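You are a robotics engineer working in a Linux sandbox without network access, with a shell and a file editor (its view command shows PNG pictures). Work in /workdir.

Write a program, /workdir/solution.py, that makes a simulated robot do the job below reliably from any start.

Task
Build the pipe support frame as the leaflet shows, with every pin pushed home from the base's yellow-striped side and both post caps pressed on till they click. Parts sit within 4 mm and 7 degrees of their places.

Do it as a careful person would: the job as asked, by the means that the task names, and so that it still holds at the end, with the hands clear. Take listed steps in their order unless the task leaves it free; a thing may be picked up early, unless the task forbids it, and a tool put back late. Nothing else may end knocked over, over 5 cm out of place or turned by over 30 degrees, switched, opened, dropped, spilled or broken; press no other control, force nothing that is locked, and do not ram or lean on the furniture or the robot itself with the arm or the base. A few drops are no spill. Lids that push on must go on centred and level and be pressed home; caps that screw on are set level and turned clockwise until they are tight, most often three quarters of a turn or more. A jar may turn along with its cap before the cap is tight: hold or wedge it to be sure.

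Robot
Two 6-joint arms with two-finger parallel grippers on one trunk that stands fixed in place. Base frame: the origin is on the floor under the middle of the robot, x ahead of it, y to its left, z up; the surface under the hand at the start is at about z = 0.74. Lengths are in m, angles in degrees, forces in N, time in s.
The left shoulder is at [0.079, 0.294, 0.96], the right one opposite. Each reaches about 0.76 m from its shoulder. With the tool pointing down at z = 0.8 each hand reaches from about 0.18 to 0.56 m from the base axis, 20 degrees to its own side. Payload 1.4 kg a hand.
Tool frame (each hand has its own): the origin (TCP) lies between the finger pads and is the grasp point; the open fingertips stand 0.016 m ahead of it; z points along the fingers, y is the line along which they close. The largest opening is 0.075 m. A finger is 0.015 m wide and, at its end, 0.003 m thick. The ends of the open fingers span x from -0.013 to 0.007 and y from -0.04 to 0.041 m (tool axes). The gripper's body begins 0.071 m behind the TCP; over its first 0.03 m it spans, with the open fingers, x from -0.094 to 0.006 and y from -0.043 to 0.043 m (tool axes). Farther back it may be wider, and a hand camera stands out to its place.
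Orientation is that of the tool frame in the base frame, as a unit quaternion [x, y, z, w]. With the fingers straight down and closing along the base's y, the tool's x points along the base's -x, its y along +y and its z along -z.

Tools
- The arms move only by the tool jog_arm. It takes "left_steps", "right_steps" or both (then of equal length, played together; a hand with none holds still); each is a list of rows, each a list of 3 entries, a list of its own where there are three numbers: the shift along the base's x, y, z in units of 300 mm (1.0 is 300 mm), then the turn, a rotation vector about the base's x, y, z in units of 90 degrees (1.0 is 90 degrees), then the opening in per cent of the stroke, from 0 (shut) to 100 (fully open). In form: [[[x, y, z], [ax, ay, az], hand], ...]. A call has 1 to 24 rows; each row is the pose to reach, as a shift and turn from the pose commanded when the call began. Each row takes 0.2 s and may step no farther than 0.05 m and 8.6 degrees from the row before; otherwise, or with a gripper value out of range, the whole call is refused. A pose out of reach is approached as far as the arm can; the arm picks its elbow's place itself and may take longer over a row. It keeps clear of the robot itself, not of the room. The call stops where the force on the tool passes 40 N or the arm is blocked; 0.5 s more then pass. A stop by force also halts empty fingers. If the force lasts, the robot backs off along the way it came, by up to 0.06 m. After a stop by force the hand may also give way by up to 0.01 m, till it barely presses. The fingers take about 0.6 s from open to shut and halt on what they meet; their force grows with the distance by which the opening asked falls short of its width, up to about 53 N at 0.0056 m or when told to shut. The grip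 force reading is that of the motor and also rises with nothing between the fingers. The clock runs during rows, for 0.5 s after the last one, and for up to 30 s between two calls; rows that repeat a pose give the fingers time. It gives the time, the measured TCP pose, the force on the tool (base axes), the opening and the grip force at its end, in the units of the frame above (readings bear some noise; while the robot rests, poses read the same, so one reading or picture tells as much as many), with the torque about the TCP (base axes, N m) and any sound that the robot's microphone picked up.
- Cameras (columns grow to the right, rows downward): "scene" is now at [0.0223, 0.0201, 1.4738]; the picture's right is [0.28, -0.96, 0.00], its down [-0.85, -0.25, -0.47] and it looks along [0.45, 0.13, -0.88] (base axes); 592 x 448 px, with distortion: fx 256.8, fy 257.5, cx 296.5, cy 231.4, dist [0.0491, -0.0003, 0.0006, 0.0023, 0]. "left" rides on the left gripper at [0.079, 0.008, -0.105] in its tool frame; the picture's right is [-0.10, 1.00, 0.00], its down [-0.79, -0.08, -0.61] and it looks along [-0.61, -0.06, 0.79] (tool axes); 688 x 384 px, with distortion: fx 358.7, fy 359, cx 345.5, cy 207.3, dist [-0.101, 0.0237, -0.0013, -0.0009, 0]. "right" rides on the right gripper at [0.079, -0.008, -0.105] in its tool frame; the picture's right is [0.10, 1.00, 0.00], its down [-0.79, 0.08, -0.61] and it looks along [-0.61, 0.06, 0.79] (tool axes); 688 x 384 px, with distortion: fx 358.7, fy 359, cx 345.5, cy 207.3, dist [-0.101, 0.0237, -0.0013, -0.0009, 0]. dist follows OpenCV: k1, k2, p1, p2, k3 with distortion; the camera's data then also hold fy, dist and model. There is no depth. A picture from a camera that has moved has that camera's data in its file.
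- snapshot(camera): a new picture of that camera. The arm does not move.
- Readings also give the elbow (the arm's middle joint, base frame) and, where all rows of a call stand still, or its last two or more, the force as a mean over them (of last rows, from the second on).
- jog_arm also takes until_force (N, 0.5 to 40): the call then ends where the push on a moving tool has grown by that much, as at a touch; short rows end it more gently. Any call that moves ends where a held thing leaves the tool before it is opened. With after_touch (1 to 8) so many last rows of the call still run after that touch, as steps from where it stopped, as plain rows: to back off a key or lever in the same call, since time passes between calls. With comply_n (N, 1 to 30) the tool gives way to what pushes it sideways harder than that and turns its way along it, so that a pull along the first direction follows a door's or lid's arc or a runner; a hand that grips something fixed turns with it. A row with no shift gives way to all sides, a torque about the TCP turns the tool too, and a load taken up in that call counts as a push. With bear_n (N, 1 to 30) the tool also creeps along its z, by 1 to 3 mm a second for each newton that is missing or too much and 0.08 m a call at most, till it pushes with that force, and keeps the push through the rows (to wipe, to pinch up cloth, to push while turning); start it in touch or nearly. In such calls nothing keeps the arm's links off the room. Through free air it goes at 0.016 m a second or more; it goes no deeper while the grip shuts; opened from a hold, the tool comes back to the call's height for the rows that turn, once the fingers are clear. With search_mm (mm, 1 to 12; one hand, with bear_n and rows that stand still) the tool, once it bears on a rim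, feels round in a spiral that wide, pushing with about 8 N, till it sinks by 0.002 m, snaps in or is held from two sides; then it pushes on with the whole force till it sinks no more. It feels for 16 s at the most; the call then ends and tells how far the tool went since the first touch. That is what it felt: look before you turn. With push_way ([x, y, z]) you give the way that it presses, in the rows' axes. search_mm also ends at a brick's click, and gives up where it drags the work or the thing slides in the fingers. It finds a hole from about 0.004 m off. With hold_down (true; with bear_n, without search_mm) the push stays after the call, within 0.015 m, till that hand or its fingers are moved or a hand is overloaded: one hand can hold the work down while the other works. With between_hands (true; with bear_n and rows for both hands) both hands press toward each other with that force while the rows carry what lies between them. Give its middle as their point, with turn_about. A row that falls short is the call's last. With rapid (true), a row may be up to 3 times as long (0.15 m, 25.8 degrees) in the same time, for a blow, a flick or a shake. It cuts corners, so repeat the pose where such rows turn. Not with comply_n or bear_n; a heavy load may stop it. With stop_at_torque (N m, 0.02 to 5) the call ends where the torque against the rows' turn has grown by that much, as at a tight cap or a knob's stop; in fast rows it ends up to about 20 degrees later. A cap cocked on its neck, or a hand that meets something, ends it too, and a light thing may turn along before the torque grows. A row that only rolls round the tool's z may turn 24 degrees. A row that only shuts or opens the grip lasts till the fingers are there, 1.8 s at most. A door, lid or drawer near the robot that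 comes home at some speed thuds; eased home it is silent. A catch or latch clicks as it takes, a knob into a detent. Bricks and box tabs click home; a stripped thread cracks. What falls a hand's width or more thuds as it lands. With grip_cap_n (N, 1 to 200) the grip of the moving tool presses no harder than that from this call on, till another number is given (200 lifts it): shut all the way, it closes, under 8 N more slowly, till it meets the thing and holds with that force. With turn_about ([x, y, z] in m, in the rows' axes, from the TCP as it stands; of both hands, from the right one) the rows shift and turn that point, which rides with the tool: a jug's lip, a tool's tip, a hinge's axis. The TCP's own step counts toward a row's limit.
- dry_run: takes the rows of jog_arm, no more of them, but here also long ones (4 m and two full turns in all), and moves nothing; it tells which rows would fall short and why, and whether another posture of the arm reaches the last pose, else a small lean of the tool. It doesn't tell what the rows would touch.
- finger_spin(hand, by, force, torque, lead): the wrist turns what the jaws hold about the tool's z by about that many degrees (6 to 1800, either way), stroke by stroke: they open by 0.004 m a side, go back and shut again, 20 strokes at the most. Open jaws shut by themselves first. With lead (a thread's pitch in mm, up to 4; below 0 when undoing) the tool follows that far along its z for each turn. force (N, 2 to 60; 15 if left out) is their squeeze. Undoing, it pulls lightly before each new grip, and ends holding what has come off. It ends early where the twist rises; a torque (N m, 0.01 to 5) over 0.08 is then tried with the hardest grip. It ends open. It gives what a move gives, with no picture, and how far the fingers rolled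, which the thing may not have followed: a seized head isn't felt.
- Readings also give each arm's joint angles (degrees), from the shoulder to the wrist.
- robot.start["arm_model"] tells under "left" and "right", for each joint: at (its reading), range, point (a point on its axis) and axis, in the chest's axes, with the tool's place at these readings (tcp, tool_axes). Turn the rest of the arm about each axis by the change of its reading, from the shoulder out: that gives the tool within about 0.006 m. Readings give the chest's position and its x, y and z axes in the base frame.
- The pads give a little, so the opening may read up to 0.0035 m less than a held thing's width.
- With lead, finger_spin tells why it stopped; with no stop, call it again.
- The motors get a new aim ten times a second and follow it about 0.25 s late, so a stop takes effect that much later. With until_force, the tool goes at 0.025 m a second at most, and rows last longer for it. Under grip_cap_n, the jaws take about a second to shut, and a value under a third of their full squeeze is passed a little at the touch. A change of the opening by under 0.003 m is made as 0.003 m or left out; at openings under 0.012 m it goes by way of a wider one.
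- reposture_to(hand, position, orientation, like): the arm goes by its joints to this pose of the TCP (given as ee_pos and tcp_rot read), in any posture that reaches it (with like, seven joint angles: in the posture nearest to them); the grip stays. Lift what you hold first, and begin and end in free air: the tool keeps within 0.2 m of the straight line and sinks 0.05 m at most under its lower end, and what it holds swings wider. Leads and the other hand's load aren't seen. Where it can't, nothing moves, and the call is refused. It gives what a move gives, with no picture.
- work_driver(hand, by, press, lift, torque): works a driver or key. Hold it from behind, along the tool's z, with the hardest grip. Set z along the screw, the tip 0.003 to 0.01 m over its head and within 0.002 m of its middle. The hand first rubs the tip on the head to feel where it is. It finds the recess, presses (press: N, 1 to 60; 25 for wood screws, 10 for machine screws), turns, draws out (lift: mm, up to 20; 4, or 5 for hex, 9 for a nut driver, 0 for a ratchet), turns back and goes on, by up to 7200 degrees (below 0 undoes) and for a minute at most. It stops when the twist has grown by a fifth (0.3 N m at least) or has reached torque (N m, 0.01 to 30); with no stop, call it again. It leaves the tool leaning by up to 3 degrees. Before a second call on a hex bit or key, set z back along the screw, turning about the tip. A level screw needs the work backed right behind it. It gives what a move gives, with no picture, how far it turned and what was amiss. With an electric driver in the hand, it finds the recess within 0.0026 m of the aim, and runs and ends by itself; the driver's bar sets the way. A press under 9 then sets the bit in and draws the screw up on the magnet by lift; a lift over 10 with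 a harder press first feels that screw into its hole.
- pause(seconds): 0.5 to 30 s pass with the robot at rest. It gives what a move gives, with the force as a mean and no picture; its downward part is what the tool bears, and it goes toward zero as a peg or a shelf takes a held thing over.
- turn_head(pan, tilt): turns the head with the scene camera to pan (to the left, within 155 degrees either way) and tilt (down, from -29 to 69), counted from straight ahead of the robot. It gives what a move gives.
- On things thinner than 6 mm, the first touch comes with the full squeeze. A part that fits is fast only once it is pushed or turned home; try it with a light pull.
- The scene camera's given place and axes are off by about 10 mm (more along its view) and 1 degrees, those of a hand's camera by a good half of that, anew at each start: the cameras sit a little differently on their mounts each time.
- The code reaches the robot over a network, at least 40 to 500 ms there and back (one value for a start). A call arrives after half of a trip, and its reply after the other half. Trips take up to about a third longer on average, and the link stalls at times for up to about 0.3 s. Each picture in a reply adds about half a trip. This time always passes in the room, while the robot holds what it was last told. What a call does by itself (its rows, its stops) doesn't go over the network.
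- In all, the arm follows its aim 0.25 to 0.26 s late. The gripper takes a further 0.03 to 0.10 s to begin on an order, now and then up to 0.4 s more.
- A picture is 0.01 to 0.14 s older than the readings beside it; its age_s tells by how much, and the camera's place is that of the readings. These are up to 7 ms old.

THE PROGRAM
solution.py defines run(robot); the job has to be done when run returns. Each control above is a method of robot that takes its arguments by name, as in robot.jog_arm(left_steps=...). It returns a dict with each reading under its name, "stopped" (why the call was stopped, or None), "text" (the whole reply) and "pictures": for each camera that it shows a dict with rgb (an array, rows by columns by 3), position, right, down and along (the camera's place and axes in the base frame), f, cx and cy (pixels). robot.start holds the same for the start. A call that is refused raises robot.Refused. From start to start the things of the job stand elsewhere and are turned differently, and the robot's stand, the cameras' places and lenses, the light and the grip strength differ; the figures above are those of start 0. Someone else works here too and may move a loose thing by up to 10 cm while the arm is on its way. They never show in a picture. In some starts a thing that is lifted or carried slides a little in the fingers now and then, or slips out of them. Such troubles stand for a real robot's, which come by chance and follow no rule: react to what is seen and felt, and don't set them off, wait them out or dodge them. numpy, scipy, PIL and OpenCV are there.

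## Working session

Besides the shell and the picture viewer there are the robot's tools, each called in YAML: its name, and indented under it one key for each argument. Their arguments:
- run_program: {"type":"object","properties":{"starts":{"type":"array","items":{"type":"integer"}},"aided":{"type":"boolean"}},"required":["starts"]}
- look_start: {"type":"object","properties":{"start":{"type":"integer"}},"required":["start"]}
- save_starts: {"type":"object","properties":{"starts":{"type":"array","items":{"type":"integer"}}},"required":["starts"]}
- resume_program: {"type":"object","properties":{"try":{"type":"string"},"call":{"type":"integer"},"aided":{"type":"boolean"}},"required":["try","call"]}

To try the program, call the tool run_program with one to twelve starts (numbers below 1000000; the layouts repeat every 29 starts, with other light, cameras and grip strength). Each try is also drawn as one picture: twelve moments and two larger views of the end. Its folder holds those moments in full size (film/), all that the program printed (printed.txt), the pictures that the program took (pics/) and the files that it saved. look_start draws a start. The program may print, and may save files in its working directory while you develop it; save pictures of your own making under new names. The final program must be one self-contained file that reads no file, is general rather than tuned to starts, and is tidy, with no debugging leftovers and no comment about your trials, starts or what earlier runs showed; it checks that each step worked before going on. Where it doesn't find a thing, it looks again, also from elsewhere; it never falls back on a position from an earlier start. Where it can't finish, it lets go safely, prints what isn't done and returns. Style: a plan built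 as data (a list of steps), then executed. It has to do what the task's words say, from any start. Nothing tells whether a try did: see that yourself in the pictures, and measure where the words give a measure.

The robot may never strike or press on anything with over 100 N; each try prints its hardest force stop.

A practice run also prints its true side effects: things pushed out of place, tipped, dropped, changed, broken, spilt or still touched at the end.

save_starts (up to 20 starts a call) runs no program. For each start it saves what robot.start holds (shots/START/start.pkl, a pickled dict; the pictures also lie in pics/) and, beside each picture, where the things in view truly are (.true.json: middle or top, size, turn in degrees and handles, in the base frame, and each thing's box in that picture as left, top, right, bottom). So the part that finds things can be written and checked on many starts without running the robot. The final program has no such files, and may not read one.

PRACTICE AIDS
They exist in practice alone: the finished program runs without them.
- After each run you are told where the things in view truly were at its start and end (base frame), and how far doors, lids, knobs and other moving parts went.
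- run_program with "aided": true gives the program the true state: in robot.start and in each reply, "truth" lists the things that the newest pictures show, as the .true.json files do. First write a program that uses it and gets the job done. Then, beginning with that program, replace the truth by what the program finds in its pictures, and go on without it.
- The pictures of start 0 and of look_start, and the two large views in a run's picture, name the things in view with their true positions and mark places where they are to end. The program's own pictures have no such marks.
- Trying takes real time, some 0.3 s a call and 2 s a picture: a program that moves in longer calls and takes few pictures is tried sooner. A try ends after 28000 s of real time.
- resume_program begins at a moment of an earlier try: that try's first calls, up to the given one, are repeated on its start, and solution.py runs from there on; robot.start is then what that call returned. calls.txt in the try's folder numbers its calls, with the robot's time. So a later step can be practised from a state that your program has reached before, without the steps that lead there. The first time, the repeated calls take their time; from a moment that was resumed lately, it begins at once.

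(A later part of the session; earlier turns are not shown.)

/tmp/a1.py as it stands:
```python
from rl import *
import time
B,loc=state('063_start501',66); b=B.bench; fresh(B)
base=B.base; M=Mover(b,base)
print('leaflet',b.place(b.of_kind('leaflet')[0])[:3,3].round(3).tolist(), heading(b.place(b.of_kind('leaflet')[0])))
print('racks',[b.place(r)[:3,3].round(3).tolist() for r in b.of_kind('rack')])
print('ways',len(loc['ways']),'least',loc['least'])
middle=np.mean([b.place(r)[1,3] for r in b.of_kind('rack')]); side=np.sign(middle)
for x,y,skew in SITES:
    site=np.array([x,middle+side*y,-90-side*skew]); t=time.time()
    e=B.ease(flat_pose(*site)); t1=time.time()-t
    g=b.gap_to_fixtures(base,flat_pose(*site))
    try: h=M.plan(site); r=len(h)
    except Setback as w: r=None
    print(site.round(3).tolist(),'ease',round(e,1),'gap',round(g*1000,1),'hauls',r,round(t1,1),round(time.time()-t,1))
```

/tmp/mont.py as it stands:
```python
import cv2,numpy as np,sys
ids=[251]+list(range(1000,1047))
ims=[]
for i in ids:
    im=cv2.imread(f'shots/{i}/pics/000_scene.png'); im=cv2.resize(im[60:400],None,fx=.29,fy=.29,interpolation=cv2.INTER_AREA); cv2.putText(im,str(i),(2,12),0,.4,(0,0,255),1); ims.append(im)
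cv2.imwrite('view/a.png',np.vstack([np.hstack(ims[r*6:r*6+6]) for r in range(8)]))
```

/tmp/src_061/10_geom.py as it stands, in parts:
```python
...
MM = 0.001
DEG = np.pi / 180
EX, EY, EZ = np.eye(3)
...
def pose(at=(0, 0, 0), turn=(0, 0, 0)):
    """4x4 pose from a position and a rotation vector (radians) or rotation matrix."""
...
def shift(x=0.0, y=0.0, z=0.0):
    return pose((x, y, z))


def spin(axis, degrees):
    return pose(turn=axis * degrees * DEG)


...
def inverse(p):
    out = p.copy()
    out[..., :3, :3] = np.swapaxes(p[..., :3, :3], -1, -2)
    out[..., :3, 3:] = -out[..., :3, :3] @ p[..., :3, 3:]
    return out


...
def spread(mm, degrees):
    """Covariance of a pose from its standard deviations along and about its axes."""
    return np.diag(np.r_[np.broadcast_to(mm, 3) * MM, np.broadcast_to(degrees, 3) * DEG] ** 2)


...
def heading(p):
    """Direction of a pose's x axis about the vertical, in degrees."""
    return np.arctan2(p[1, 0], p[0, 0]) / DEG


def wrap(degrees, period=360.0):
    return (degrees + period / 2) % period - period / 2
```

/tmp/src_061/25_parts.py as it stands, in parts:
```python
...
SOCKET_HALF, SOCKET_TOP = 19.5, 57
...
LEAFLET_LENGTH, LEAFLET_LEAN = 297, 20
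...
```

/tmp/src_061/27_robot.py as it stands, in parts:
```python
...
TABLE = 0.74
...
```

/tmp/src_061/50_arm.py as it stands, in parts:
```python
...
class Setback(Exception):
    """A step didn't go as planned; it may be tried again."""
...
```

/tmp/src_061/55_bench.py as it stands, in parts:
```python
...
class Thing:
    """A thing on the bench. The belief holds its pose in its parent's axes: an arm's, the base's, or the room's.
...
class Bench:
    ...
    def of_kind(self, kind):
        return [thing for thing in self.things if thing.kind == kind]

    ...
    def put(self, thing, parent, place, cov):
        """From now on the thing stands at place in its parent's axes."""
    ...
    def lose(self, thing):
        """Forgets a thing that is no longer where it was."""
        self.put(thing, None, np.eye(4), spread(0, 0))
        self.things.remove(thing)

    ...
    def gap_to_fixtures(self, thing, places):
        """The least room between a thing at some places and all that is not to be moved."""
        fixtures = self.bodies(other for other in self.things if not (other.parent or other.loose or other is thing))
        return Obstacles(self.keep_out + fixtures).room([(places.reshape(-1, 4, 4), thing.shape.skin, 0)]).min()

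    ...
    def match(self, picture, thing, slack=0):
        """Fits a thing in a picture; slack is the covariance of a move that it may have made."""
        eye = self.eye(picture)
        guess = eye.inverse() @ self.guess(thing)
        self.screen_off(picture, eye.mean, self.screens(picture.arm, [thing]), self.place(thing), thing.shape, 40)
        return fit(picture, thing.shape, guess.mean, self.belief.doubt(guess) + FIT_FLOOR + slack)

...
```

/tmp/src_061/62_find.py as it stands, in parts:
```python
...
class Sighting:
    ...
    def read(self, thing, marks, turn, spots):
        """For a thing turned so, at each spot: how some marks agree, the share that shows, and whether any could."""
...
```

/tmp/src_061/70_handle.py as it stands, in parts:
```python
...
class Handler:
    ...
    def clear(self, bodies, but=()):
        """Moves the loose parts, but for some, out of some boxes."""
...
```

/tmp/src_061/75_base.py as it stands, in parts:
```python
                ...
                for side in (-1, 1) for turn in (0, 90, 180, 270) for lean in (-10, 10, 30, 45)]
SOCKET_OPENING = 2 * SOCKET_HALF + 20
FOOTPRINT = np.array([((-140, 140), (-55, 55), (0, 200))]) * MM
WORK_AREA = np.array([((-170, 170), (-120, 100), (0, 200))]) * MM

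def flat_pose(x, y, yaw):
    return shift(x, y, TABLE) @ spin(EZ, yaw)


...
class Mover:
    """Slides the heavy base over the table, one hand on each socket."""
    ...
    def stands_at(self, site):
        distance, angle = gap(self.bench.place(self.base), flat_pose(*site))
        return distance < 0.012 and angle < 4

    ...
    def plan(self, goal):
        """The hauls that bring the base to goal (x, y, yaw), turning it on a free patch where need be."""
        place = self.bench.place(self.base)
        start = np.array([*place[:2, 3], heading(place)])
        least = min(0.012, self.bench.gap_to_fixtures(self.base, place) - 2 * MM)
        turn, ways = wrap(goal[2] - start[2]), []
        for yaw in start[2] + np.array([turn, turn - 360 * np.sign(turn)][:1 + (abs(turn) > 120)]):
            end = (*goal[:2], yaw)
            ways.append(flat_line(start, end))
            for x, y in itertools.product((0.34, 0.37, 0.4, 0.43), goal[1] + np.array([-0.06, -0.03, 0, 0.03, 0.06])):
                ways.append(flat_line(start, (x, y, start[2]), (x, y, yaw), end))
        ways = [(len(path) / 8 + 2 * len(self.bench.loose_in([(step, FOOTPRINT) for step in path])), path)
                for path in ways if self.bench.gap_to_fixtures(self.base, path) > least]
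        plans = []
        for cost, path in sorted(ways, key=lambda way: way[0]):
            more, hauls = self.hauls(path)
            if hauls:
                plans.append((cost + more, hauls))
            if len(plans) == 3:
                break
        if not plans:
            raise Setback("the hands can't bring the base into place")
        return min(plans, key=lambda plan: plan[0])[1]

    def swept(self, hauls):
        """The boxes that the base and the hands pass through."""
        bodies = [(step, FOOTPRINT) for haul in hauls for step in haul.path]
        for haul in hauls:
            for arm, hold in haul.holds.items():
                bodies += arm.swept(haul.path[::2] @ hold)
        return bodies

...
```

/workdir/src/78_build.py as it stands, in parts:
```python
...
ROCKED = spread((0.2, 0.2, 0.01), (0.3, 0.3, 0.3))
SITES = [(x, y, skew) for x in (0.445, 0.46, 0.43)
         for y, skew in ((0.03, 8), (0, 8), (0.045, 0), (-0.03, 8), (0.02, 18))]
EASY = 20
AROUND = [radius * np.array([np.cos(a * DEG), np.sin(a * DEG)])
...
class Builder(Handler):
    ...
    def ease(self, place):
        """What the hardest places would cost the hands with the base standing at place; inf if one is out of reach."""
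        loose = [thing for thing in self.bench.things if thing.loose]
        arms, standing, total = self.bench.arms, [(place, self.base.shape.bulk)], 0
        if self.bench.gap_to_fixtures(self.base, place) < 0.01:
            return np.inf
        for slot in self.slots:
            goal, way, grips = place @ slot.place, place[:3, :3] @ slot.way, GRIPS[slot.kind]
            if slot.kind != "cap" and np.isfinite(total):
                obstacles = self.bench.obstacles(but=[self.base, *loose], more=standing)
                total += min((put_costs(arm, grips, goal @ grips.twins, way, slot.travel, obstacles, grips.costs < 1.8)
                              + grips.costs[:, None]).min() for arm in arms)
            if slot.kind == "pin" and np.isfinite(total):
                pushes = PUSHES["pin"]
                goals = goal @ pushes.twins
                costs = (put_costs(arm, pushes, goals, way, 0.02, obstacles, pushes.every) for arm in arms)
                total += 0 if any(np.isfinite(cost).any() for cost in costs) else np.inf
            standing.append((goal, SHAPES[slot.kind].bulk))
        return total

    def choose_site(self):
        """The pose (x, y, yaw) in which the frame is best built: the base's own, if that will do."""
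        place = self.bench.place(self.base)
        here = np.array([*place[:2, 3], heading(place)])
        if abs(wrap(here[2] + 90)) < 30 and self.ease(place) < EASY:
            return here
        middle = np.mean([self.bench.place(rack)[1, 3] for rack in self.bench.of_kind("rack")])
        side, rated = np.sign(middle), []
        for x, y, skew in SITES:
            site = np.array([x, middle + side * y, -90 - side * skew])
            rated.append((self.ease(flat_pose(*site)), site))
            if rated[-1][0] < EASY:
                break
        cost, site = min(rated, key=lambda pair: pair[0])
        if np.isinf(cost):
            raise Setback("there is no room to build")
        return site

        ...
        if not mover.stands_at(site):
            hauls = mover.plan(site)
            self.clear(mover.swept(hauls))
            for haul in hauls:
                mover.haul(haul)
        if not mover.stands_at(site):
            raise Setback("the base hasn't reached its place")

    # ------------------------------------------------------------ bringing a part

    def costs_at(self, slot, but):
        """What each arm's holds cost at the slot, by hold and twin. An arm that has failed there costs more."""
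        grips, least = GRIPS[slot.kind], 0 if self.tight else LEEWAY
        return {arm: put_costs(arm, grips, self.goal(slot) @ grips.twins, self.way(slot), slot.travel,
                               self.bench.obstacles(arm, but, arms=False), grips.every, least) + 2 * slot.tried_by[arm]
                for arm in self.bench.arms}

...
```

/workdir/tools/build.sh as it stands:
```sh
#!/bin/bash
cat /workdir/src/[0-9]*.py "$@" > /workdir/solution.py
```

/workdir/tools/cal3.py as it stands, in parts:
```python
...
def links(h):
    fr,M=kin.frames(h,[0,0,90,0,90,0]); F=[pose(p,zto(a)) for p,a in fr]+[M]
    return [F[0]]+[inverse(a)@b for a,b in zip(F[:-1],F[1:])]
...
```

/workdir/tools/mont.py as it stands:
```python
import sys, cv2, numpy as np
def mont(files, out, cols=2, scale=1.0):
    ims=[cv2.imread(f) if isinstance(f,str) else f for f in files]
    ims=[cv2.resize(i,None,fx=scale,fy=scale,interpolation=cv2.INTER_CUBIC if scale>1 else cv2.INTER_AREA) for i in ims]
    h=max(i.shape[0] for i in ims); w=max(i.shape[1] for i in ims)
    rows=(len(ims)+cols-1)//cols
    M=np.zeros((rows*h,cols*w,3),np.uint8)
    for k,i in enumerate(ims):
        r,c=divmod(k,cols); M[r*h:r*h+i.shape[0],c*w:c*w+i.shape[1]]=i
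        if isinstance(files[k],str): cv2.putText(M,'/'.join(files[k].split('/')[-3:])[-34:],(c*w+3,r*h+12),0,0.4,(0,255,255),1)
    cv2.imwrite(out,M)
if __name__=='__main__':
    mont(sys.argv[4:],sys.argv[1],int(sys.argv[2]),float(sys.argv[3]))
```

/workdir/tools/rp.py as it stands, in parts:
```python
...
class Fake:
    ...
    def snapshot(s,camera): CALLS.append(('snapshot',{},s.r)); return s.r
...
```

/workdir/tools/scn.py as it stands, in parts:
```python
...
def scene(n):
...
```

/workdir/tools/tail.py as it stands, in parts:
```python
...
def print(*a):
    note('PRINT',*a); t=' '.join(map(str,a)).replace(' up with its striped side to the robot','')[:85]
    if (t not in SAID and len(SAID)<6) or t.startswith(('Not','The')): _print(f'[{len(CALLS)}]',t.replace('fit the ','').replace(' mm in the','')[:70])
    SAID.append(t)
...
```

```bash
cd /workdir && cat > /tmp/map.py <<'E'
import sys,glob,os
r=sys.argv[1]; lo,hi=int(sys.argv[2]),int(sys.argv[3])
C=[l.split() for l in open(f'runs/{r}/calls.txt')]
pics=sorted((int(os.path.basename(f).split('_')[0]),os.path.basename(f)[:-4]) for f in glob.glob(f'runs/{r}/pics/*.png'))
pics=[p for p in pics if p[0]>0]; snaps=[int(c[0]) for c in C if c[3]=='snapshot']
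assert len(pics)==len(snaps),(len(pics),len(snaps))
m=dict(zip(snaps,pics)); a=[s for s in snaps if m[s][0]==lo][0]; b=[s for s in snaps if m[s][0]==hi][0]
print(' '.join(f"{c[0]}:{m[int(c[0])][1] if int(c[0]) in m else round(float(c[1])-float(C[int(c[0])-2][1]),1)}" for c in C[a-1:b]))
E
tools/py /tmp/map.py 062_start502 1015 1062; tools/py /tmp/map.py 062_start495 876 951
```

```text
956:1015_left 957:4.4 958:4.5 959:1.9 960:1020_left 961:1.5 962:1022_left 963:5.4 964:2.9 965:1025_right 966:1026_left 967:1.4 968:1028_right 969:1029_left 970:1.2 971:1.0 972:0.9 973:0.8 974:1.1 975:0.9 976:0.9 977:0.8 978:1.1 979:1.0 980:0.8 981:1.0 982:0.8 983:0.9 984:0.9 985:0.9 986:1.0 987:0.9 988:5.1 989:2.7 990:1.8 991:1.6 992:2.1 993:4.9 994:1054_left 995:2.7 996:1056_left 997:3.7 998:3.3 999:1.9 1000:1.4 1001:2.1 1002:1062_left
820:876_right 821:3.2 822:4.0 823:1.8 824:880_right 825:1.3 826:882_right 827:5.2 828:884_left 829:885_right 830:1.9 831:887_left 832:888_right 833:2.3 834:0.9 835:1.0 836:1.0 837:1.0 838:1.0 839:1.0 840:1.1 841:1.1 842:1.2 843:4.9 844:1.8 845:2.2 846:2.1 847:2.6 848:2.8 849:906_right 850:2.7 851:2.5 852:1.8 853:1.2 854:1.0 855:1.0 856:1.0 857:1.2 858:1.0 859:1.0 860:1.2 861:1.2 862:1.0 863:1.0 864:1.0 865:1.1 866:1.0 867:1.0 868:1.4 869:1.3 870:1.4 871:1.5 872:1.3 873:1.4 874:1.4 875:1.4 876:1.4 877:1.4 878:1.4 879:1.4 880:2.3 881:1.8 882:939_right 883:2.7 884:942_right 885:5.8 886:1.5 887:5.3 888:2.6 889:4.0 890:2.0 891:1.6 892:2.0 893:951_left
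```

```bash
cd /workdir && cat > solution.py <<'E'
def run(robot):
    print(robot.start.get("text", "")[:700].replace("\n", " | "))
    seen = {}
    for camera in ("left", "right", "scene"):
        reply = robot.snapshot(camera=camera)
        for t in reply.get("truth", []):
            if t["name"] in ("post cap", "frame post"):
                seen[t["name"], tuple(t["centre"])] = t["yaw"], t["tilt"]
    for k, v in seen.items():
        print(k, v)
E
```

```text
(no output)
```

resume_program:
  try: "062_start502"
  call: 981
  aided: true

```text
start 502: the program ran to its end; ended at 1535 s after 3 calls; force stops 0; side effects: gp cap1 is still touched; picture: runs/064_start502/film.png
truly, at the start (base frame, m): frame base middle [0.349, 0.084, 0.768], turned -15.0 degrees; frame post middle [0.432, 0.416, 0.835], turned -177.0 degrees; frame pin middle [0.338, 0.382, 0.763], turned -90.0 degrees; frame pin middle [0.338, 0.33, 0.763], turned -90.0 degrees; frame pin middle [0.338, 0.278, 0.763], turned -90.0 degrees; frame crossbar middle [0.234, 0.312, 0.755], turned -90.0 degrees; pipe cradle middle [0.493, 0.427, 0.755], turned -114.0 degrees; frame post middle [0.643, -0.369, 0.835], turned 165.0 degrees; frame pin middle [0.338, -0.218, 0.763], turned -90.0 degrees; frame pin middle [0.338, -0.27, 0.763], turned -90.0 degrees; frame pin middle [0.338, -0.322, 0.763], turned -90.0 degrees; frame crossbar middle [0.212, -0.255, 0.755], turned -84.0 degrees; pipe cradle middle [0.451, -0.297, 0.755], turned 18.0 degrees; post cap middle [0.541, 0.246, 0.751], turned 113.0 degrees; post cap middle [0.31, -0.065, 0.751], turned -167.0 degrees; leaflet middle [0.643, -0.011, 0.873], turned -87.0 degrees
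truly, at the end (base frame, m): frame base middle [0.448, 0.064, 0.768], turned -98.0 degrees; frame post middle [0.461, 0.164, 0.847], turned -8.0 degrees; frame pin middle [0.454, 0.165, 0.886], turned -97.0 degrees; frame pin middle [0.454, 0.164, 0.816], turned -98.0 degrees; frame crossbar middle [0.448, 0.064, 0.836], turned 82.0 degrees; pipe cradle middle [0.448, 0.064, 0.854], turned -98.0 degrees; frame post middle [0.434, -0.035, 0.847], turned -98.0 degrees; frame pin middle [0.421, -0.033, 0.782], turned -91.0 degrees; frame pin middle [0.427, -0.034, 0.816], turned -98.0 degrees; frame pin middle [0.448, 0.166, 0.781], turned -97.0 degrees; frame crossbar middle [0.448, 0.065, 0.906], turned -98.0 degrees; pipe cradle middle [0.448, 0.065, 0.924], turned 82.0 degrees; post cap middle [0.541, 0.246, 0.751], turned 113.0 degrees; post cap middle [0.461, 0.162, 0.96], turned 83.0 degrees; leaflet middle [0.643, -0.011, 0.873], turned -87.0 degrees
time_s: 1534.5 | left_ee_pos: [0.4596, 0.1612, 0.9713] | left_tcp_rot: [-0.631, 0.742, -0.157, -0.166] | left_wrist_force: [0.1, 0.3, 1.0] | left_ft_torque: [0.01, 0.03, -0.03] | left_width: 0.0353 | left_gripper_force: 56.7 | left_joint angles: [3.6, 33.2, 0.0, 72.0, 76.1, 63.6, 84.1] | left_elbow: [0.224, 0.2901, 1.1809] | right_ee_pos: [0.3293, 0.0675, 1.0433] | right_tcp_rot: [-0.274, 0.882, 0.104, 0.369] | right_wrist_force: [0.9, 1.6, 0.4] | right_ft_torque: [-0.02, 0.03, -0.05] | right_width: 0.0749 | right_gripper_force: 0.1 | right_joint angles: [58.6, 12.3, 0.0, 84.9, 40.7, 107.9, 17.3] | right_elbow: [0.0999, -0.2351, 1.2178] | left joints allow a turn about the tool's z of: [210.0, -30.0] | chest position: [0.0001,
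('frame post', (0.461, 0.164, 0.847)) (-8.0, 0)
('post cap', (0.541, 0.246, 0.751)) (113.0, 0)
('post cap', (0.461, 0.162, 0.96)) (83.0, 7)
('frame post', (0.434, -0.035, 0.847)) (-98.0, 0)
```

resume_program:
  try: "062_start502"
  call: 987
  aided: true

```text
start 502: the program ran to its end; ended at 1541 s after 3 calls; force stops 0; side effects: gp cap1 is still touched; picture: runs/065_start502/film.png
truly, at the start (base frame, m): frame base middle [0.349, 0.084, 0.768], turned -15.0 degrees; frame post middle [0.432, 0.416, 0.835], turned -177.0 degrees; frame pin middle [0.338, 0.382, 0.763], turned -90.0 degrees; frame pin middle [0.338, 0.33, 0.763], turned -90.0 degrees; frame pin middle [0.338, 0.278, 0.763], turned -90.0 degrees; frame crossbar middle [0.234, 0.312, 0.755], turned -90.0 degrees; pipe cradle middle [0.493, 0.427, 0.755], turned -114.0 degrees; frame post middle [0.643, -0.369, 0.835], turned 165.0 degrees; frame pin middle [0.338, -0.218, 0.763], turned -90.0 degrees; frame pin middle [0.338, -0.27, 0.763], turned -90.0 degrees; frame pin middle [0.338, -0.322, 0.763], turned -90.0 degrees; frame crossbar middle [0.212, -0.255, 0.755], turned -84.0 degrees; pipe cradle middle [0.451, -0.297, 0.755], turned 18.0 degrees; post cap middle [0.541, 0.246, 0.751], turned 113.0 degrees; post cap middle [0.31, -0.065, 0.751], turned -167.0 degrees; leaflet middle [0.643, -0.011, 0.873], turned -87.0 degrees
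truly, at the end (base frame, m): frame base middle [0.448, 0.064, 0.768], turned -98.0 degrees; frame post middle [0.461, 0.163, 0.847], turned -8.0 degrees; frame pin middle [0.454, 0.164, 0.886], turned -97.0 degrees; frame pin middle [0.454, 0.164, 0.816], turned -98.0 degrees; frame crossbar middle [0.447, 0.064, 0.836], turned 82.0 degrees; pipe cradle middle [0.448, 0.063, 0.854], turned -98.0 degrees; frame post middle [0.434, -0.035, 0.847], turned -98.0 degrees; frame pin middle [0.421, -0.033, 0.782], turned -91.0 degrees; frame pin middle [0.427, -0.034, 0.816], turned -98.0 degrees; frame pin middle [0.448, 0.166, 0.781], turned -97.0 degrees; frame crossbar middle [0.447, 0.063, 0.906], turned -98.0 degrees; pipe cradle middle [0.448, 0.064, 0.924], turned 82.0 degrees; post cap middle [0.541, 0.246, 0.751], turned 113.0 degrees; post cap middle [0.46, 0.159, 0.952], turned 83.0 degrees; leaflet middle [0.643, -0.011, 0.873], turned -87.0 degrees
time_s: 1539.9 | left_ee_pos: [0.4581, 0.1573, 0.9629] | left_tcp_rot: [-0.628, 0.741, -0.167, -0.17] | left_wrist_force: [0.8, 1.7, 0.3] | left_ft_torque: [-0.08, 0.0, -0.08] | left_width: 0.0353 | left_gripper_force: 56.7 | left_joint angles: [3.8, 32.5, 0.0, 75.5, 72.7, 62.4, 84.2] | left_elbow: [0.222, 0.2891, 1.1829] | right_ee_pos: [0.3294, 0.0674, 1.0434] | right_tcp_rot: [-0.273, 0.882, 0.104, 0.369] | right_wrist_force: [0.8, 1.3, 0.3] | right_ft_torque: [-0.02, 0.03, -0.04] | right_width: 0.0749 | right_gripper_force: 0.1 | right_joint angles: [58.6, 12.2, 0.0, 84.9, 40.7, 107.9, 17.3] | right_elbow: [0.0999, -0.2351, 1.2178] | left joints allow a turn about the tool's z of: [210.0, -30.0] | chest position: [0.0001, 
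('frame post', (0.461, 0.163, 0.847)) (-8.0, 1)
('frame post', (0.434, -0.035, 0.847)) (-98.0, 0)
('post cap', (0.541, 0.246, 0.751)) (113.0, 0)
('post cap', (0.46, 0.159, 0.952)) (83.0, 8)
```

resume_program:
  try: "062_start495"
  call: 836
  aided: true

```text
start 495: the program ran to its end; ended at 1389 s after 3 calls; force stops 0; side effects: gp cap1 is still touched; picture: runs/066_start495/film.png
truly, at the start (base frame, m): frame base middle [0.401, -0.056, 0.768], turned -172.0 degrees; frame post middle [0.261, 0.175, 0.835], turned 101.0 degrees; frame pin middle [0.388, 0.282, 0.763], turned -90.0 degrees; frame pin middle [0.388, 0.23, 0.763], turned -90.0 degrees; frame pin middle [0.388, 0.178, 0.763], turned -90.0 degrees; frame crossbar middle [0.428, 0.083, 0.755], turned -167.0 degrees; pipe cradle middle [0.497, 0.425, 0.755], turned -54.0 degrees; frame post middle [0.485, -0.458, 0.835], turned 26.0 degrees; frame pin middle [0.388, -0.318, 0.763], turned -90.0 degrees; frame pin middle [0.388, -0.37, 0.763], turned -90.0 degrees; frame pin middle [0.388, -0.422, 0.763], turned -90.0 degrees; frame crossbar middle [0.275, -0.385, 0.755], turned -103.0 degrees; pipe cradle middle [0.684, -0.269, 0.755], turned 26.0 degrees; post cap middle [0.58, 0.269, 0.751], turned -116.0 degrees; post cap middle [0.396, -0.206, 0.751], turned 180.0 degrees; leaflet middle [0.687, 0.0, 0.873], turned -84.0 degrees
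truly, at the end (base frame, m): frame base middle [0.45, -0.106, 0.768], turned -84.0 degrees; frame post middle [0.44, -0.007, 0.847], turned 96.0 degrees; frame pin middle [0.454, -0.207, 0.886], turned -84.0 degrees; frame pin middle [0.432, -0.008, 0.886], turned -83.0 degrees; frame pin middle [0.427, -0.008, 0.782], turned -82.0 degrees; frame crossbar middle [0.451, -0.107, 0.906], turned 96.0 degrees; pipe cradle middle [0.452, -0.107, 0.854], turned -84.0 degrees; frame post middle [0.461, -0.206, 0.847], turned 6.0 degrees; frame pin middle [0.432, -0.007, 0.816], turned -84.0 degrees; frame pin middle [0.449, -0.207, 0.782], turned -83.0 degrees; frame pin middle [0.454, -0.206, 0.816], turned -84.0 degrees; frame crossbar middle [0.451, -0.107, 0.836], turned 96.0 degrees; pipe cradle middle [0.452, -0.106, 0.924], turned 95.0 degrees; post cap middle [0.58, 0.269, 0.751], turned -116.0 degrees; post cap middle [0.438, -0.004, 0.956], turned -83.0 degrees; leaflet middle [0.687, 0.0, 0.873], turned -84.0 degrees
time_s: 1387.6 | left_ee_pos: [0.3572, 0.11, 1.0481] | left_tcp_rot: [0.456, 0.796, -0.169, 0.361] | left_wrist_force: [-0.2, 0.1, -0.1] | left_ft_torque: [0.06, 0.02, 0.0] | left_width: 0.0749 | left_gripper_force: 0.1 | left_joint angles: [25.8, -11.5, 0.0, 108.7, 39.7, 69.1, -25.5] | left_elbow: [0.0311, 0.3138, 1.219] | right_ee_pos: [0.4445, -0.0127, 0.9668] | right_tcp_rot: [0.652, 0.69, 0.19, -0.251] | right_wrist_force: [1.4, 1.5, 1.4] | right_ft_torque: [0.01, 0.01, -0.01] | right_width: 0.035 | right_gripper_force: 57.6 | right_joint angles: [21.0, 34.5, 0.0, 76.2, 60.9, 54.2, 110.4] | right_elbow: [0.218, -0.2391, 1.178] | right joints allow a turn about the tool's z of: [0.0, -230.0] | chest position: [0.0001, 0.0,
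('frame post', (0.44, -0.007, 0.847)) (96.0, 0)
('frame post', (0.461, -0.206, 0.847)) (6.0, 0)
('post cap', (0.58, 0.269, 0.751)) (-116.0, 0)
('post cap', (0.438, -0.004, 0.956)) (-83.0, 17)
```

```bash
cd /workdir && cat > /tmp/z.py <<'E'
import cv2,sys
sys.path.insert(0,'tools')
from mont import mont
import numpy as np
ims=[]
def crop(r,n,cx,cy,h=70):
    im=cv2.imread(f'runs/{r}/pics/{n}.png')[max(cy-h,0):cy+h,cx-h:cx+h]
    im=(255*(im/255.)**0.6).astype(np.uint8); im=cv2.resize(im,None,fx=1.5,fy=1.5,interpolation=cv2.INTER_CUBIC)
    cv2.putText(im,n,(3,12),0,0.45,(0,255,255),1); ims.append(im)
for n in ('876_right','880_right','882_right','885_right','888_right'): crop('062_start495',n,335,205)
crop('062_start495','887_left',350,150)
for n in ('1015_left','1020_left','1022_left','1026_left','1029_left'): crop('062_start502',n,335,190)
crop('062_start502','1028_right',350,150)
mont(ims,'view/a.png',6)
E
tools/py /tmp/z.py; grep -h -B1 -A6 "MOVED cap" runs/05[3-9]*/notes.txt runs/061*/notes.txt | cut -c1-140 | head -5; grep -c "MOVED cap" runs/0[4-6]*/notes.txt | grep -v ":0" | tr '\n' ' '
```

```text
[1014]    fit 1014 left cap held n92 sup 0.52 sur 15.0 fr 0.2 [-0.7  0.2 -1.8  0.2  0.5  0. ]
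[1014]   MOVED cap [-14.3   0.3   4.3   0.4 -11.9  -0.3]
[1014]    fit 1014 left cap held n106 sup 0.61 sur 0.3 fr 1.5 [-0.4  0.   0.5  0.1 -0.  -0.2]
[1014] PRINT fit the cap on the left post: the left hand can't reach
[1014] set_down cap [0.39, 0.16, 0.743]
runs/042_start375/notes.txt:1 runs/045_start379/notes.txt:2 runs/045_start383/notes.txt:4 runs/045_start384/notes.txt:1 runs/048_start381/notes.txt:1 runs/049_start405/notes.txt:1 runs/052_start417/notes.txt:1 runs/052_start419/notes.txt:2 runs/052_start421/notes.txt:1 runs/054_start434/notes.txt:3 runs/054_start436/notes.txt:1 runs/057_start453/notes.txt:1 runs/058_start463/notes.txt:1 runs/059_start472/notes.txt:1 runs/059_start477/notes.txt:1 runs/061_start486/notes.txt:1 
```

View /workdir/view/a.png

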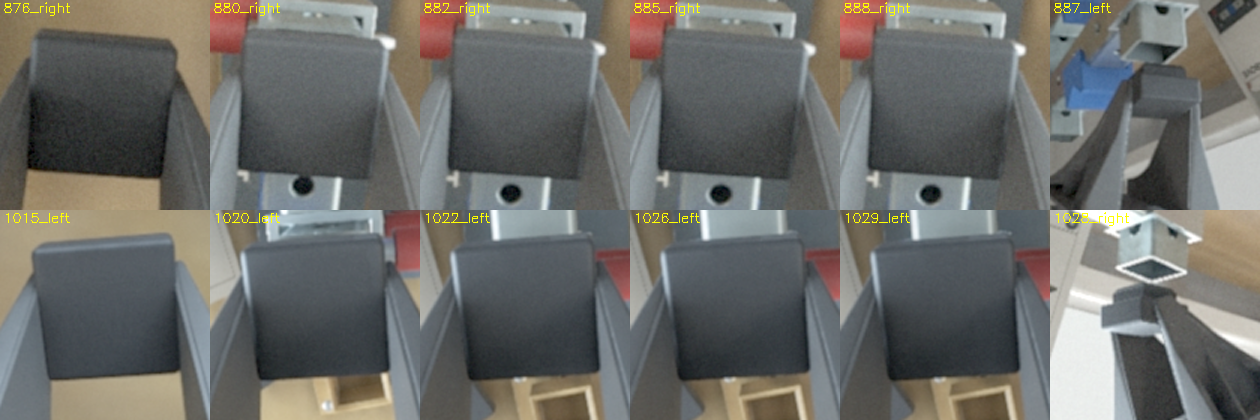

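```bash
cd /workdir
tools/build.sh; cat > /tmp/caps.py <<'E'
import glob,re,numpy as np
R={'cap':[],'cradle':[]}
for f in sorted(glob.glob('/workdir/runs/0[3-6]*/notes.txt')):
    if int(f.split('/')[-2][:3])<38: continue
    kind=None; armed=False; moved=0; cur=None
    for l in open(f):
        if 'mount ========' in l: kind='cap' if 'cap on' in l else 'cradle' if 'cradle on' in l else None; armed=False; moved=0; cur=None
        elif kind:
            if re.match(r'\[\d+\] take ',l): moved=0
            if 'MOVED '+kind in l and cur is None: moved+=1
            if 'doubts_at' in l: armed=True
            elif 'probe ->' in l and armed:
                armed=False; s=float(l.split('short ')[1].split()[0]); side=np.linalg.norm([float(x) for x in l.split('side [')[1].strip(' ]\n').split()])
                cur=[f.split('/')[-2],l.split()[0],s,round(side,1),moved,None]; R[kind].append(cur)
            elif 'inspect ->' in l and cur and cur[5] is None: cur[5]=re.sub(r'\s+',' ',l[l.rfind('[') if '[' in l[8:] else -5:]).strip()
for k,v in R.items():
    s=np.array([r[2] for r in v]); d=np.array([r[3] for r in v])
    print(k,len(v),'short pct',np.percentile(s,[0,5,50,95,99,100]).round(1),'side',np.percentile(d,[5,50,90,95,99,100]).round(1))
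    for r in v:
        if (r[2]>2 or r[3]>2.5 or (r[4] and k=='cap')) and '045_start378' not in r[0]: print('  ',r)
E
tools/py /tmp/caps.py
```

```text
cap 289 short pct [-2.  -1.5 -0.5  2.2  7.2 10.2] side [0.3 1.3 2.3 2.6 3.  3.7]
   ['038_start348', '[962]', -1.0, np.float64(2.7), 0, '[0.8 0.6 1.3]']
   ['038_start350', '[1012]', 2.2, np.float64(0.9), 0, '[1.3 0.5 1.3]']
   ['041_start366', '[1067]', 0.2, np.float64(2.6), 0, '[1.1 0.8 2.3]']
   ['041_start368', '[1005]', 7.0, np.float64(1.0), 0, None]
   ['041_start371', '[915]', 2.6, np.float64(0.8), 0, '[1.4 0.8 1.4]']
   ['042_start375', '[1018]', 4.6, np.float64(2.9), 1, '[1. 0.4 0.6]']
   ['045_start381', '[1282]', 0.6, np.float64(3.0), 0, '[1.4 0.1 1.6]']
   ['045_start383', '[1013]', 7.2, np.float64(0.8), 0, None]
   ['046_start386', '[1015]', 9.0, np.float64(0.6), 0, None]
   ['046_start387', '[839]', -1.0, np.float64(2.6), 0, '[0.8 0.7 0.9]']
   ['046_start395', '[871]', 6.9, np.float64(0.4), 0, None]
   ['046_start395', '[956]', 0.4, np.float64(2.9), 0, '[1.4 0.4 1.2]']
   ['047_start380', '[262]', 6.9, np.float64(1.6), 0, None]
   ['049_start399', '[846]', 0.4, np.float64(2.9), 0, '[1. 0.5 1.8]']
   ['049_start402', '[946]', 7.2, np.float64(0.6), 0, None]
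   ['049_start404', '[907]', 0.1, np.float64(3.7), 0, '[0.4 0.6 2.1]']
   ['049_start405', '[816]', 2.6, np.float64(0.4), 1, '[1.6 0.5 2.3]']
   ['049_start407', '[1015]', -1.5, np.float64(2.6), 0, '[0.9 0.3 1.7]']
   ['049_start409', '[1101]', 0.5, np.float64(3.6), 0, '[1.3 0.7 2.7]']
   ['051_start400', '[404]', 2.2, np.float64(1.6), 0, '[1.6 0.5 2.4]']
   ['052_start419', '[893]', 0.2, np.float64(0.4), 2, '[0.9 0.6 1.1]']
   ['052_start421', '[1193]', 10.2, np.float64(1.3), 1, None]
   ['052_start421', '[1212]', 7.1, np.float64(1.0), 1, None]
   ['052_start421', '[1234]', 3.5, np.float64(1.9), 1, '[1.7 0.1 0.5]']
   ['053_start421', '[971]', -0.4, np.float64(3.3), 0, '[1.6 0.5 2. ]']
   ['054_start433', '[890]', 0.3, np.float64(3.0), 0, '[1.5 0.5 1.4]']
   ['054_start434', '[1073]', 0.9, np.float64(1.4), 1, '[0.7 0.2 1.9]']
   ['054_start436', '[916]', -1.0, np.float64(0.5), 1, '[1.3 0.3 1.4]']
   ['057_start453', '[805]', 0.4, np.float64(0.3), 1, '[1.1 0.4 0.6]']
   ['057_start453', '[877]', 0.2, np.float64(2.7), 0, '[1.1 0.1 0.3]']
   ['058_start457', '[950]', 0.2, np.float64(2.8), 0, '[1.4 0.3 1.6]']
   ['058_start463', '[790]', 0.7, np.float64(1.1), 1, '[1.1 1.2 2.4]']
   ['058_start464', '[1148]', 7.0, np.float64(1.3), 0, None]
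   ['059_start472', '[874]', 0.1, np.float64(1.5), 1, '[-0.1 1. 2.9]']
   ['059_start474', '[1013]', 0.2, np.float64(2.6), 0, '[0.9 0.1 1.9]']
   ['059_start477', '[1073]', 3.6, np.float64(1.4), 1, '[-0.2 0.5 2.9]']
   ['061_start486', '[844]', -0.9, np.float64(0.8), 1, '[0.4 0.6 1.2]']
   ['061_start486', '[921]', 0.4, np.float64(2.7), 0, '[0.9 0.3 0.6]']
cradle 341 short pct [-2.2 -1.8 -0.7 10.4 12.8 13.3] side [0.2 0.9 1.7 2.  2.5 3.1]
   ['059_start478', '[857]', -0.9, np.float64(2.9), 0, '[-0.6 1.1 0.9]']
```

```bash
cd /workdir && cat > /tmp/e1.py <<'E'
import re
def sub(f,a,b):
    s=open(f).read(); assert s.count(a)==1,(f,a,s.count(a)); open(f,'w').write(s.replace(a,b))
B='/workdir/src/75_base.py'; U='/workdir/src/78_build.py'
sub(B,'SOCKET_OPENING = 2 * SOCKET_HALF + 20\n','SOCKET_OPENING = 2 * SOCKET_HALF + 20\nBERTH = 0.012\n')
sub(B,'"""The hauls that bring the base to goal (x, y, yaw), turning it on a free patch where need be."""','"""The hauls that bring the base to goal (x, y, yaw), turning it on a free patch where need be, or None."""')
sub(B,'least = min(0.012, self','least = min(BERTH, self')
sub(B,'''        if not plans:
            raise Setback("the hands can't bring the base into place")
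        return min(plans, key=lambda plan: plan[0])[1]
''','''        return min(plans, key=lambda plan: plan[0])[1] if plans else None
''')
s=open(U).read(); a=s.index('    def choose_site(self):'); b=s.index('    # ------------------------------------------------------------ bringing a part')
s=s[:a]+'''    def sites(self):
        """The poses (x, y, yaw) in which the frame can be built: the easy ones first, and first of all the base's."""
        place = self.bench.place(self.base)
        own = [(*place[:2, 3], heading(place))] if abs(wrap(heading(place) + 90)) < 30 else []
        middle = np.mean([self.bench.place(rack)[1, 3] for rack in self.bench.of_kind("rack")])
        side, hard = np.sign(middle), []
        for site in own + [(x, middle + side * y, -90 - side * skew) for x, y, skew in SITES]:
            cost = self.ease(flat_pose(*site))
            if cost < EASY:
                yield site
            elif np.isfinite(cost):
                hard.append((cost, site))
        yield from (site for _, site in sorted(hard))

    def set_up_base(self):
        """Brings the base's striped side round to the robot, with free room about it."""
        if any(slot.part for slot in self.slots):
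            return
        mover = Mover(self.bench, self.base)
        for site in self.sites():
            hauls = [] if mover.stands_at(site) else mover.plan(site)
            if hauls is not None:
                break
        else:
            raise Setback("the hands can't bring the base to where there is room to build")
        self.work_area = [(flat_pose(*site), WORK_AREA)]
        self.clear(mover.swept(hauls))
        for haul in hauls:
            mover.haul(haul)
        if not mover.stands_at(site):
            raise Setback("the base hasn't reached its place")

'''+s[b:]
open(U,'w').write(s)
E
tools/py /tmp/e1.py; cat > tools/sitemc.py <<'E'
from scn import *
import sys
seed=int(sys.argv[1]); rng=np.random.default_rng(seed); wild=len(sys.argv)>3
for it in range(int(sys.argv[2])):
    n=int(rng.integers(29)); B=scene(n); b=B.bench
    for l in b.of_kind('leaflet'): b.lose(l)
    y0=np.mean([b.place(r)[1,3] for r in b.of_kind('rack')]); lx=rng.uniform(.625,.66) if wild else rng.uniform(.625,.70); ly=y0+rng.uniform(-.12,.12); la=rng.uniform(-10,10)
    b.put(Thing('leaflet'),None,pose((lx,ly,TABLE),EZ*la*DEG)@shift(-0.0965)@spin(EY,LEAFLET_LEAN),spread(5,1))
    if b.gap_to_fixtures(B.base,b.place(B.base))<0.003: continue
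    off=shift(*rng.normal(size=2)*0.007); arms=shift(*(off[:2,3]+rng.normal(size=2)*0.005))
    for t in b.things: b.belief.means[t]=off@b.belief.means[t]
    for a in b.arms: b.belief.means[a,0]=inverse(a.links[0])@shift(*(off[:2,3]+rng.normal(size=2)*0.005))@a.links[0]
    M=Mover(b,B.base); t=time.time(); k=0; got=None
    for site in B.sites():
        k+=1; h=[] if M.stands_at(site) else M.plan(site)
        if h is not None: got=site; break
    print('OK  ' if got else 'FAIL',n,'leaf',round(lx,3),round(ly-y0,3),round(la),'y0',round(y0,2),'off',(off[:2,3]*1000).round(),'tried',k,got and (np.array(got)-[0,y0,0]).round(3).tolist(),round(time.time()-t),flush=True)
E
(tools/py tools/sitemc.py 1 90 > /tmp/mc1.txt 2>&1 &) ; tools/py tools/sitemc.py 2 90 > /tmp/mc2.txt 2>&1; sleep 20; cat /tmp/mc[12].txt | cut -c1-4 | sort | uniq -c; grep -h -v "^OK.*tried 1 " /tmp/mc[12].txt | head -50; cat > /tmp/l.py <<'E'
from scn import *
o=[]
for n in range(29):
    b=scene(n).bench; y0=np.mean([b.place(r)[1,3] for r in b.of_kind('rack')]); x0=b.place(b.of_kind('rack')[0])[0,3]
    for l in b.of_kind('leaflet'):
        P=b.place(l); o.append(f"{n}:{x0:.2f},{P[0,3]+.0965:.3f},{P[1,3]-y0:.2f},{heading(P):.0f}")
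print(' '.join(o))
E
tools/py /tmp/l.py
```

```text
      2 FAIL
    128 OK  
FAIL 12 leaf 0.627 0.078 -9 y0 -0.02 off [-12.  -7.] tried 0 None 0
OK   8 leaf 0.641 -0.011 -7 y0 -0.02 off [ 1. -2.] tried 2 [0.43, -0.032, -82.0] 4
FAIL 9 leaf 0.634 -0.023 7 y0 0.03 off [-10.   0.] tried 0 None 1
0:0.34,0.690,-0.01,-9 4:0.39,0.703,0.04,2 5:0.34,0.691,0.09,-6 8:0.34,0.633,-0.10,1 9:0.34,0.643,-0.05,3 11:0.39,0.709,-0.03,1 12:0.34,0.684,0.08,-5 16:0.39,0.691,-0.03,4 17:0.34,0.684,0.06,-7 19:0.39,0.728,0.11,2 20:0.34,0.667,0.02,3 21:0.39,0.741,0.05,5 22:0.39,0.729,-0.06,-5 23:0.34,0.667,0.04,5 24:0.34,0.642,0.00,-5 25:0.34,0.644,-0.08,2 28:0.34,0.669,0.10,6
```

```bash
cd /workdir && cat > /tmp/g.py <<'E'
from scn import *
import sys
rng=np.random.default_rng(int(sys.argv[1])); fails=0; n_all=0; t0=time.time()
extra=[(x,y,s) for x in (0.44,0.425,0.41) for y in (0.03,0.06,0.0,0.09) for s in (8,14,3,-8)]
while time.time()-t0<480:
    n=int(rng.choice([0,5,8,9,12,17,20,23,24,25,28])); B=scene(n); b=B.bench
    for l in b.of_kind('leaflet'): b.lose(l)
    y0=np.mean([b.place(r)[1,3] for r in b.of_kind('rack')]); lx=rng.uniform(.625,.645); ly=y0+rng.uniform(-.12,.12); la=rng.uniform(-10,10)
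    b.put(Thing('leaflet'),None,pose((lx,ly,TABLE),EZ*la*DEG)@shift(-0.0965)@spin(EY,LEAFLET_LEAN),spread(5,1))
    if b.gap_to_fixtures(B.base,b.place(B.base))<0.003: continue
    off=shift(*rng.normal(size=2)*0.007)
    for t in b.things: b.belief.means[t]=off@b.belief.means[t]
    for a in b.arms: b.belief.means[a,0]=inverse(a.links[0])@shift(*(off[:2,3]+rng.normal(size=2)*0.005))@a.links[0]
    M=Mover(b,B.base); n_all+=1
    if any(M.stands_at(s) or M.plan(s) for s in B.sites()): continue
    fails+=1; ok=[]
    for x,y,s in extra:
        site=(x,y0+np.sign(y0)*y,-90-np.sign(y0)*s); e=B.ease(flat_pose(*site))
        if np.isfinite(e) and M.plan(site): ok.append(f'{x},{y},{s}:{e:.0f}')
    print(n,round(lx,3),round(ly-y0,2),round(la),'y0',round(y0,2),'off',round(off[0,3]*1000),' '.join(ok),flush=True)
print(fails,'of',n_all)
E
(tools/py /tmp/g.py 1 > /tmp/g1.txt 2>&1 &); tools/py /tmp/g.py 2 > /tmp/g2.txt 2>&1; sleep 25; cat /tmp/g[12].txt | cut -c1-230
```

```text
23 0.627 0.06 -6 y0 -0.02 off -3 0.425,0.03,3:7
8 0.625 -0.03 -9 y0 -0.02 off -1 0.425,0.0,8:8
12 0.636 0.1 -10 y0 -0.02 off -3 0.425,0.03,8:7
20 0.642 -0.02 -10 y0 -0.02 off -10 0.425,0.03,3:8 0.425,0.0,8:7
25 0.633 -0.08 -8 y0 -0.02 off -16 0.425,0.03,3:6
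12 0.63 0.05 -6 y0 -0.02 off -3 
25 0.625 0.04 -7 y0 -0.02 off -1 
12 0.629 0.09 -8 y0 -0.02 off -6 
12 0.628 0.0 -9 y0 -0.02 off 5 
8 0.63 0.01 -8 y0 -0.02 off -14 
23 0.626 -0.03 -8 y0 -0.02 off -2 0.425,0.03,3:8 0.425,0.0,8:7
24 0.634 0.07 -7 y0 -0.02 off -5 0.425,0.03,8:6
12 of 255
25 0.631 0.08 -8 y0 -0.02 off 13 0.44,0.03,8:6
20 0.639 0.01 -9 y0 -0.02 off -2 0.425,0.03,8:6 0.425,0.0,8:7
25 0.63 0.03 -3 y0 -0.02 off -10 0.425,0.03,8:7 0.425,0.03,3:8 0.425,0.0,8:7
5 0.626 -0.05 4 y0 0.03 off -7 0.425,0.03,3:6
9 0.632 -0.06 9 y0 0.03 off -11 
8 0.627 -0.07 -10 y0 -0.02 off -13 
8 0.639 0.02 -8 y0 -0.02 off -4 0.425,0.0,8:7
5 0.627 -0.08 10 y0 0.03 off 9 0.425,0.03,3:10
23 0.636 0.01 -8 y0 -0.02 off -2 0.425,0.0,8:7
8 0.636 0.03 -8 y0 -0.02 off 4 
25 0.634 0.05 -9 y0 -0.02 off -3 
8 0.626 -0.03 -6 y0 -0.02 off -19 
8 0.632 -0.05 -7 y0 -0.02 off -11 0.425,0.03,3:8 0.425,0.0,8:7
8 0.627 0.07 -6 y0 -0.02 off -1 0.425,0.03,8:6
8 0.632 0.1 -9 y0 -0.02 off 13 0.44,0.03,8:7
15 of 240
```

```bash
cd /workdir && cat > /tmp/e2.py <<'E'
def sub(f,a,b):
    s=open(f).read(); assert s.count(a)==1,(f,a,s.count(a)); open(f,'w').write(s.replace(a,b))
B='/workdir/src/75_base.py'; U='/workdir/src/78_build.py'
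sub(B,'''        least = min(BERTH, self.bench.gap_to_fixtures(self.base, place) - 2 * MM)
''','''        least = min(BERTH, self.bench.gap_to_fixtures(self.base, np.array([place, flat_pose(*goal)])) - 2 * MM)
''')
sub(U,'''SITES = [(x, y, skew) for x in (0.445, 0.46, 0.43)
         for y, skew in ((0.03, 8), (0, 8), (0.045, 0), (-0.03, 8), (0.02, 18))]
''','''# Where the frame may be built: x, how far out from midway between the racks, and how far turned inwards (degrees).
SITES = [*((x, y, skew) for x in (0.445, 0.46, 0.43)
           for y, skew in ((0.03, 8), (0, 8), (0.045, 0), (-0.03, 8), (0.02, 18))),
         *itertools.product((0.437, 0.424, 0.416), (0.03, 0), (8, 3))]
''')
sub(U,'''        arms, standing, total = self.bench.arms, [(place, self.base.shape.bulk)], 0
        if self.bench.gap_to_fixtures(self.base, place) < 0.01:
            return np.inf
''','''        arms, standing = self.bench.arms, [(place, self.base.shape.bulk)]
        room = self.bench.gap_to_fixtures(self.base, place)
        total = 0 if room > BERTH else EASY * BERTH / room if room > BERTH / 2 else np.inf
''')
E
tools/py /tmp/e2.py; sed -i 's/^extra=.*/extra=[]/; s/<480/<400/' /tmp/g.py; (tools/py /tmp/g.py 1 > /tmp/g1.txt 2>&1 &); tools/py /tmp/g.py 2 > /tmp/g2.txt 2>&1; sleep 25; cat /tmp/g[12].txt | cut -c1-230; tools/py /tmp/a1.py 2>&1 | head -5
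```

```text
25 0.625 0.04 -7 y0 -0.02 off -1 
1 of 224
0 of 219
leaflet [0.528, -0.123, 0.74] 1.5551994127810582
racks [[0.33, -0.322, 0.74], [0.328, 0.281, 0.74]]
ways 0 least 0.012
[0.445, -0.05, -82.0] ease 27.8 gap 10.5 hauls 1 1.0 1.4
[0.445, -0.02, -82.0] ease 30.7 gap 9.7 hauls 1 0.9 1.3
```

save_starts:
  starts: [495,502]

```text
shots/495: start.pkl, pics/000_scene.true.json, pics/000_right.true.json, pics/000_left.true.json
shots/502: start.pkl, pics/000_scene.true.json, pics/000_right.true.json, pics/000_left.true.json
```

```bash
cd /workdir && sed -i 's/^# Where the frame may be built: .*/# Where the frame may be built: x, how far aside from midway between the racks, and how far turned to that side./' src/78_build.py && tools/build.sh; cp -r src /tmp/src_067; cat runs/062_start502/pics/1028_right.json | cut -c1-600; cat tools/dev.py | head -40
```

```text
{"position": [0.2255, -0.011, 1.0603], "right": [-0.6132, 0.785, -0.0875], "down": [0.0479, 0.1476, 0.9879], "along": [0.7884, 0.6016, -0.1281], "f": 358.7, "cx": 345.5, "cy": 207.3, "fy": 359.0, "dist": [-0.101, 0.0237, -0.0013, -0.0009, 0], "model": "radial", "age_s": 0.051}
import glob,sys,os
sys.path.insert(0,'/workdir/tools')
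import lg, kin
from mont import mont
for _f in sorted(glob.glob('/workdir/src/[0-8]*.py')): exec(compile(open(_f).read(),_f,'exec'))
np.set_printoptions(precision=2,suppress=True,linewidth=170)
def tpose(t):
    z={'frame pin':t['centre'][2]}.get(t['name'],t['foot_top_z'][0])
    return pose((*t['centre'][:2],z),EZ*t['yaw']*DEG)
def draw(pic,items,scale=3,crop=True,pad=25,size=None,flip=True):
    im=cv2.resize(pic.rgb[:,:,::-1],None,fx=scale,fy=scale,interpolation=cv2.INTER_CUBIC)
    im=(255*(im/255.)**0.8).astype(np.uint8); allp=[]
    for k,(shape,place) in enumerate(items):
        o=Outline(pic,shape,place); allp.append(o.pixels)
        for p in o.pixels: cv2.circle(im,tuple(int(round(v)) for v in ((p+.5)*scale-.5)*8),8 if scale>=2 else 4,[(0,255,0),(255,0,255),(0,255,255),(255,255,0)][k%4],-1,cv2.LINE_AA,3)
    A=np.vstack(allp) if allp else []
    if crop and len(A):
        lo=np.maximum(A.min(0)-pad,0)*scale; hi=(A.max(0)+pad)*scale
        im=im[int(lo[1]):int(hi[1]),int(lo[0]):int(hi[0])]
    if size: 
        s=min(size[0]/im.shape[1],size[1]/im.shape[0]); im=cv2.resize(im,None,fx=s,fy=s,interpolation=cv2.INTER_AREA)
    return im[::-1,::-1].copy() if flip else im
def mmdeg(s): return np.r_[s[:3]/MM,s[3:]/DEG]
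```

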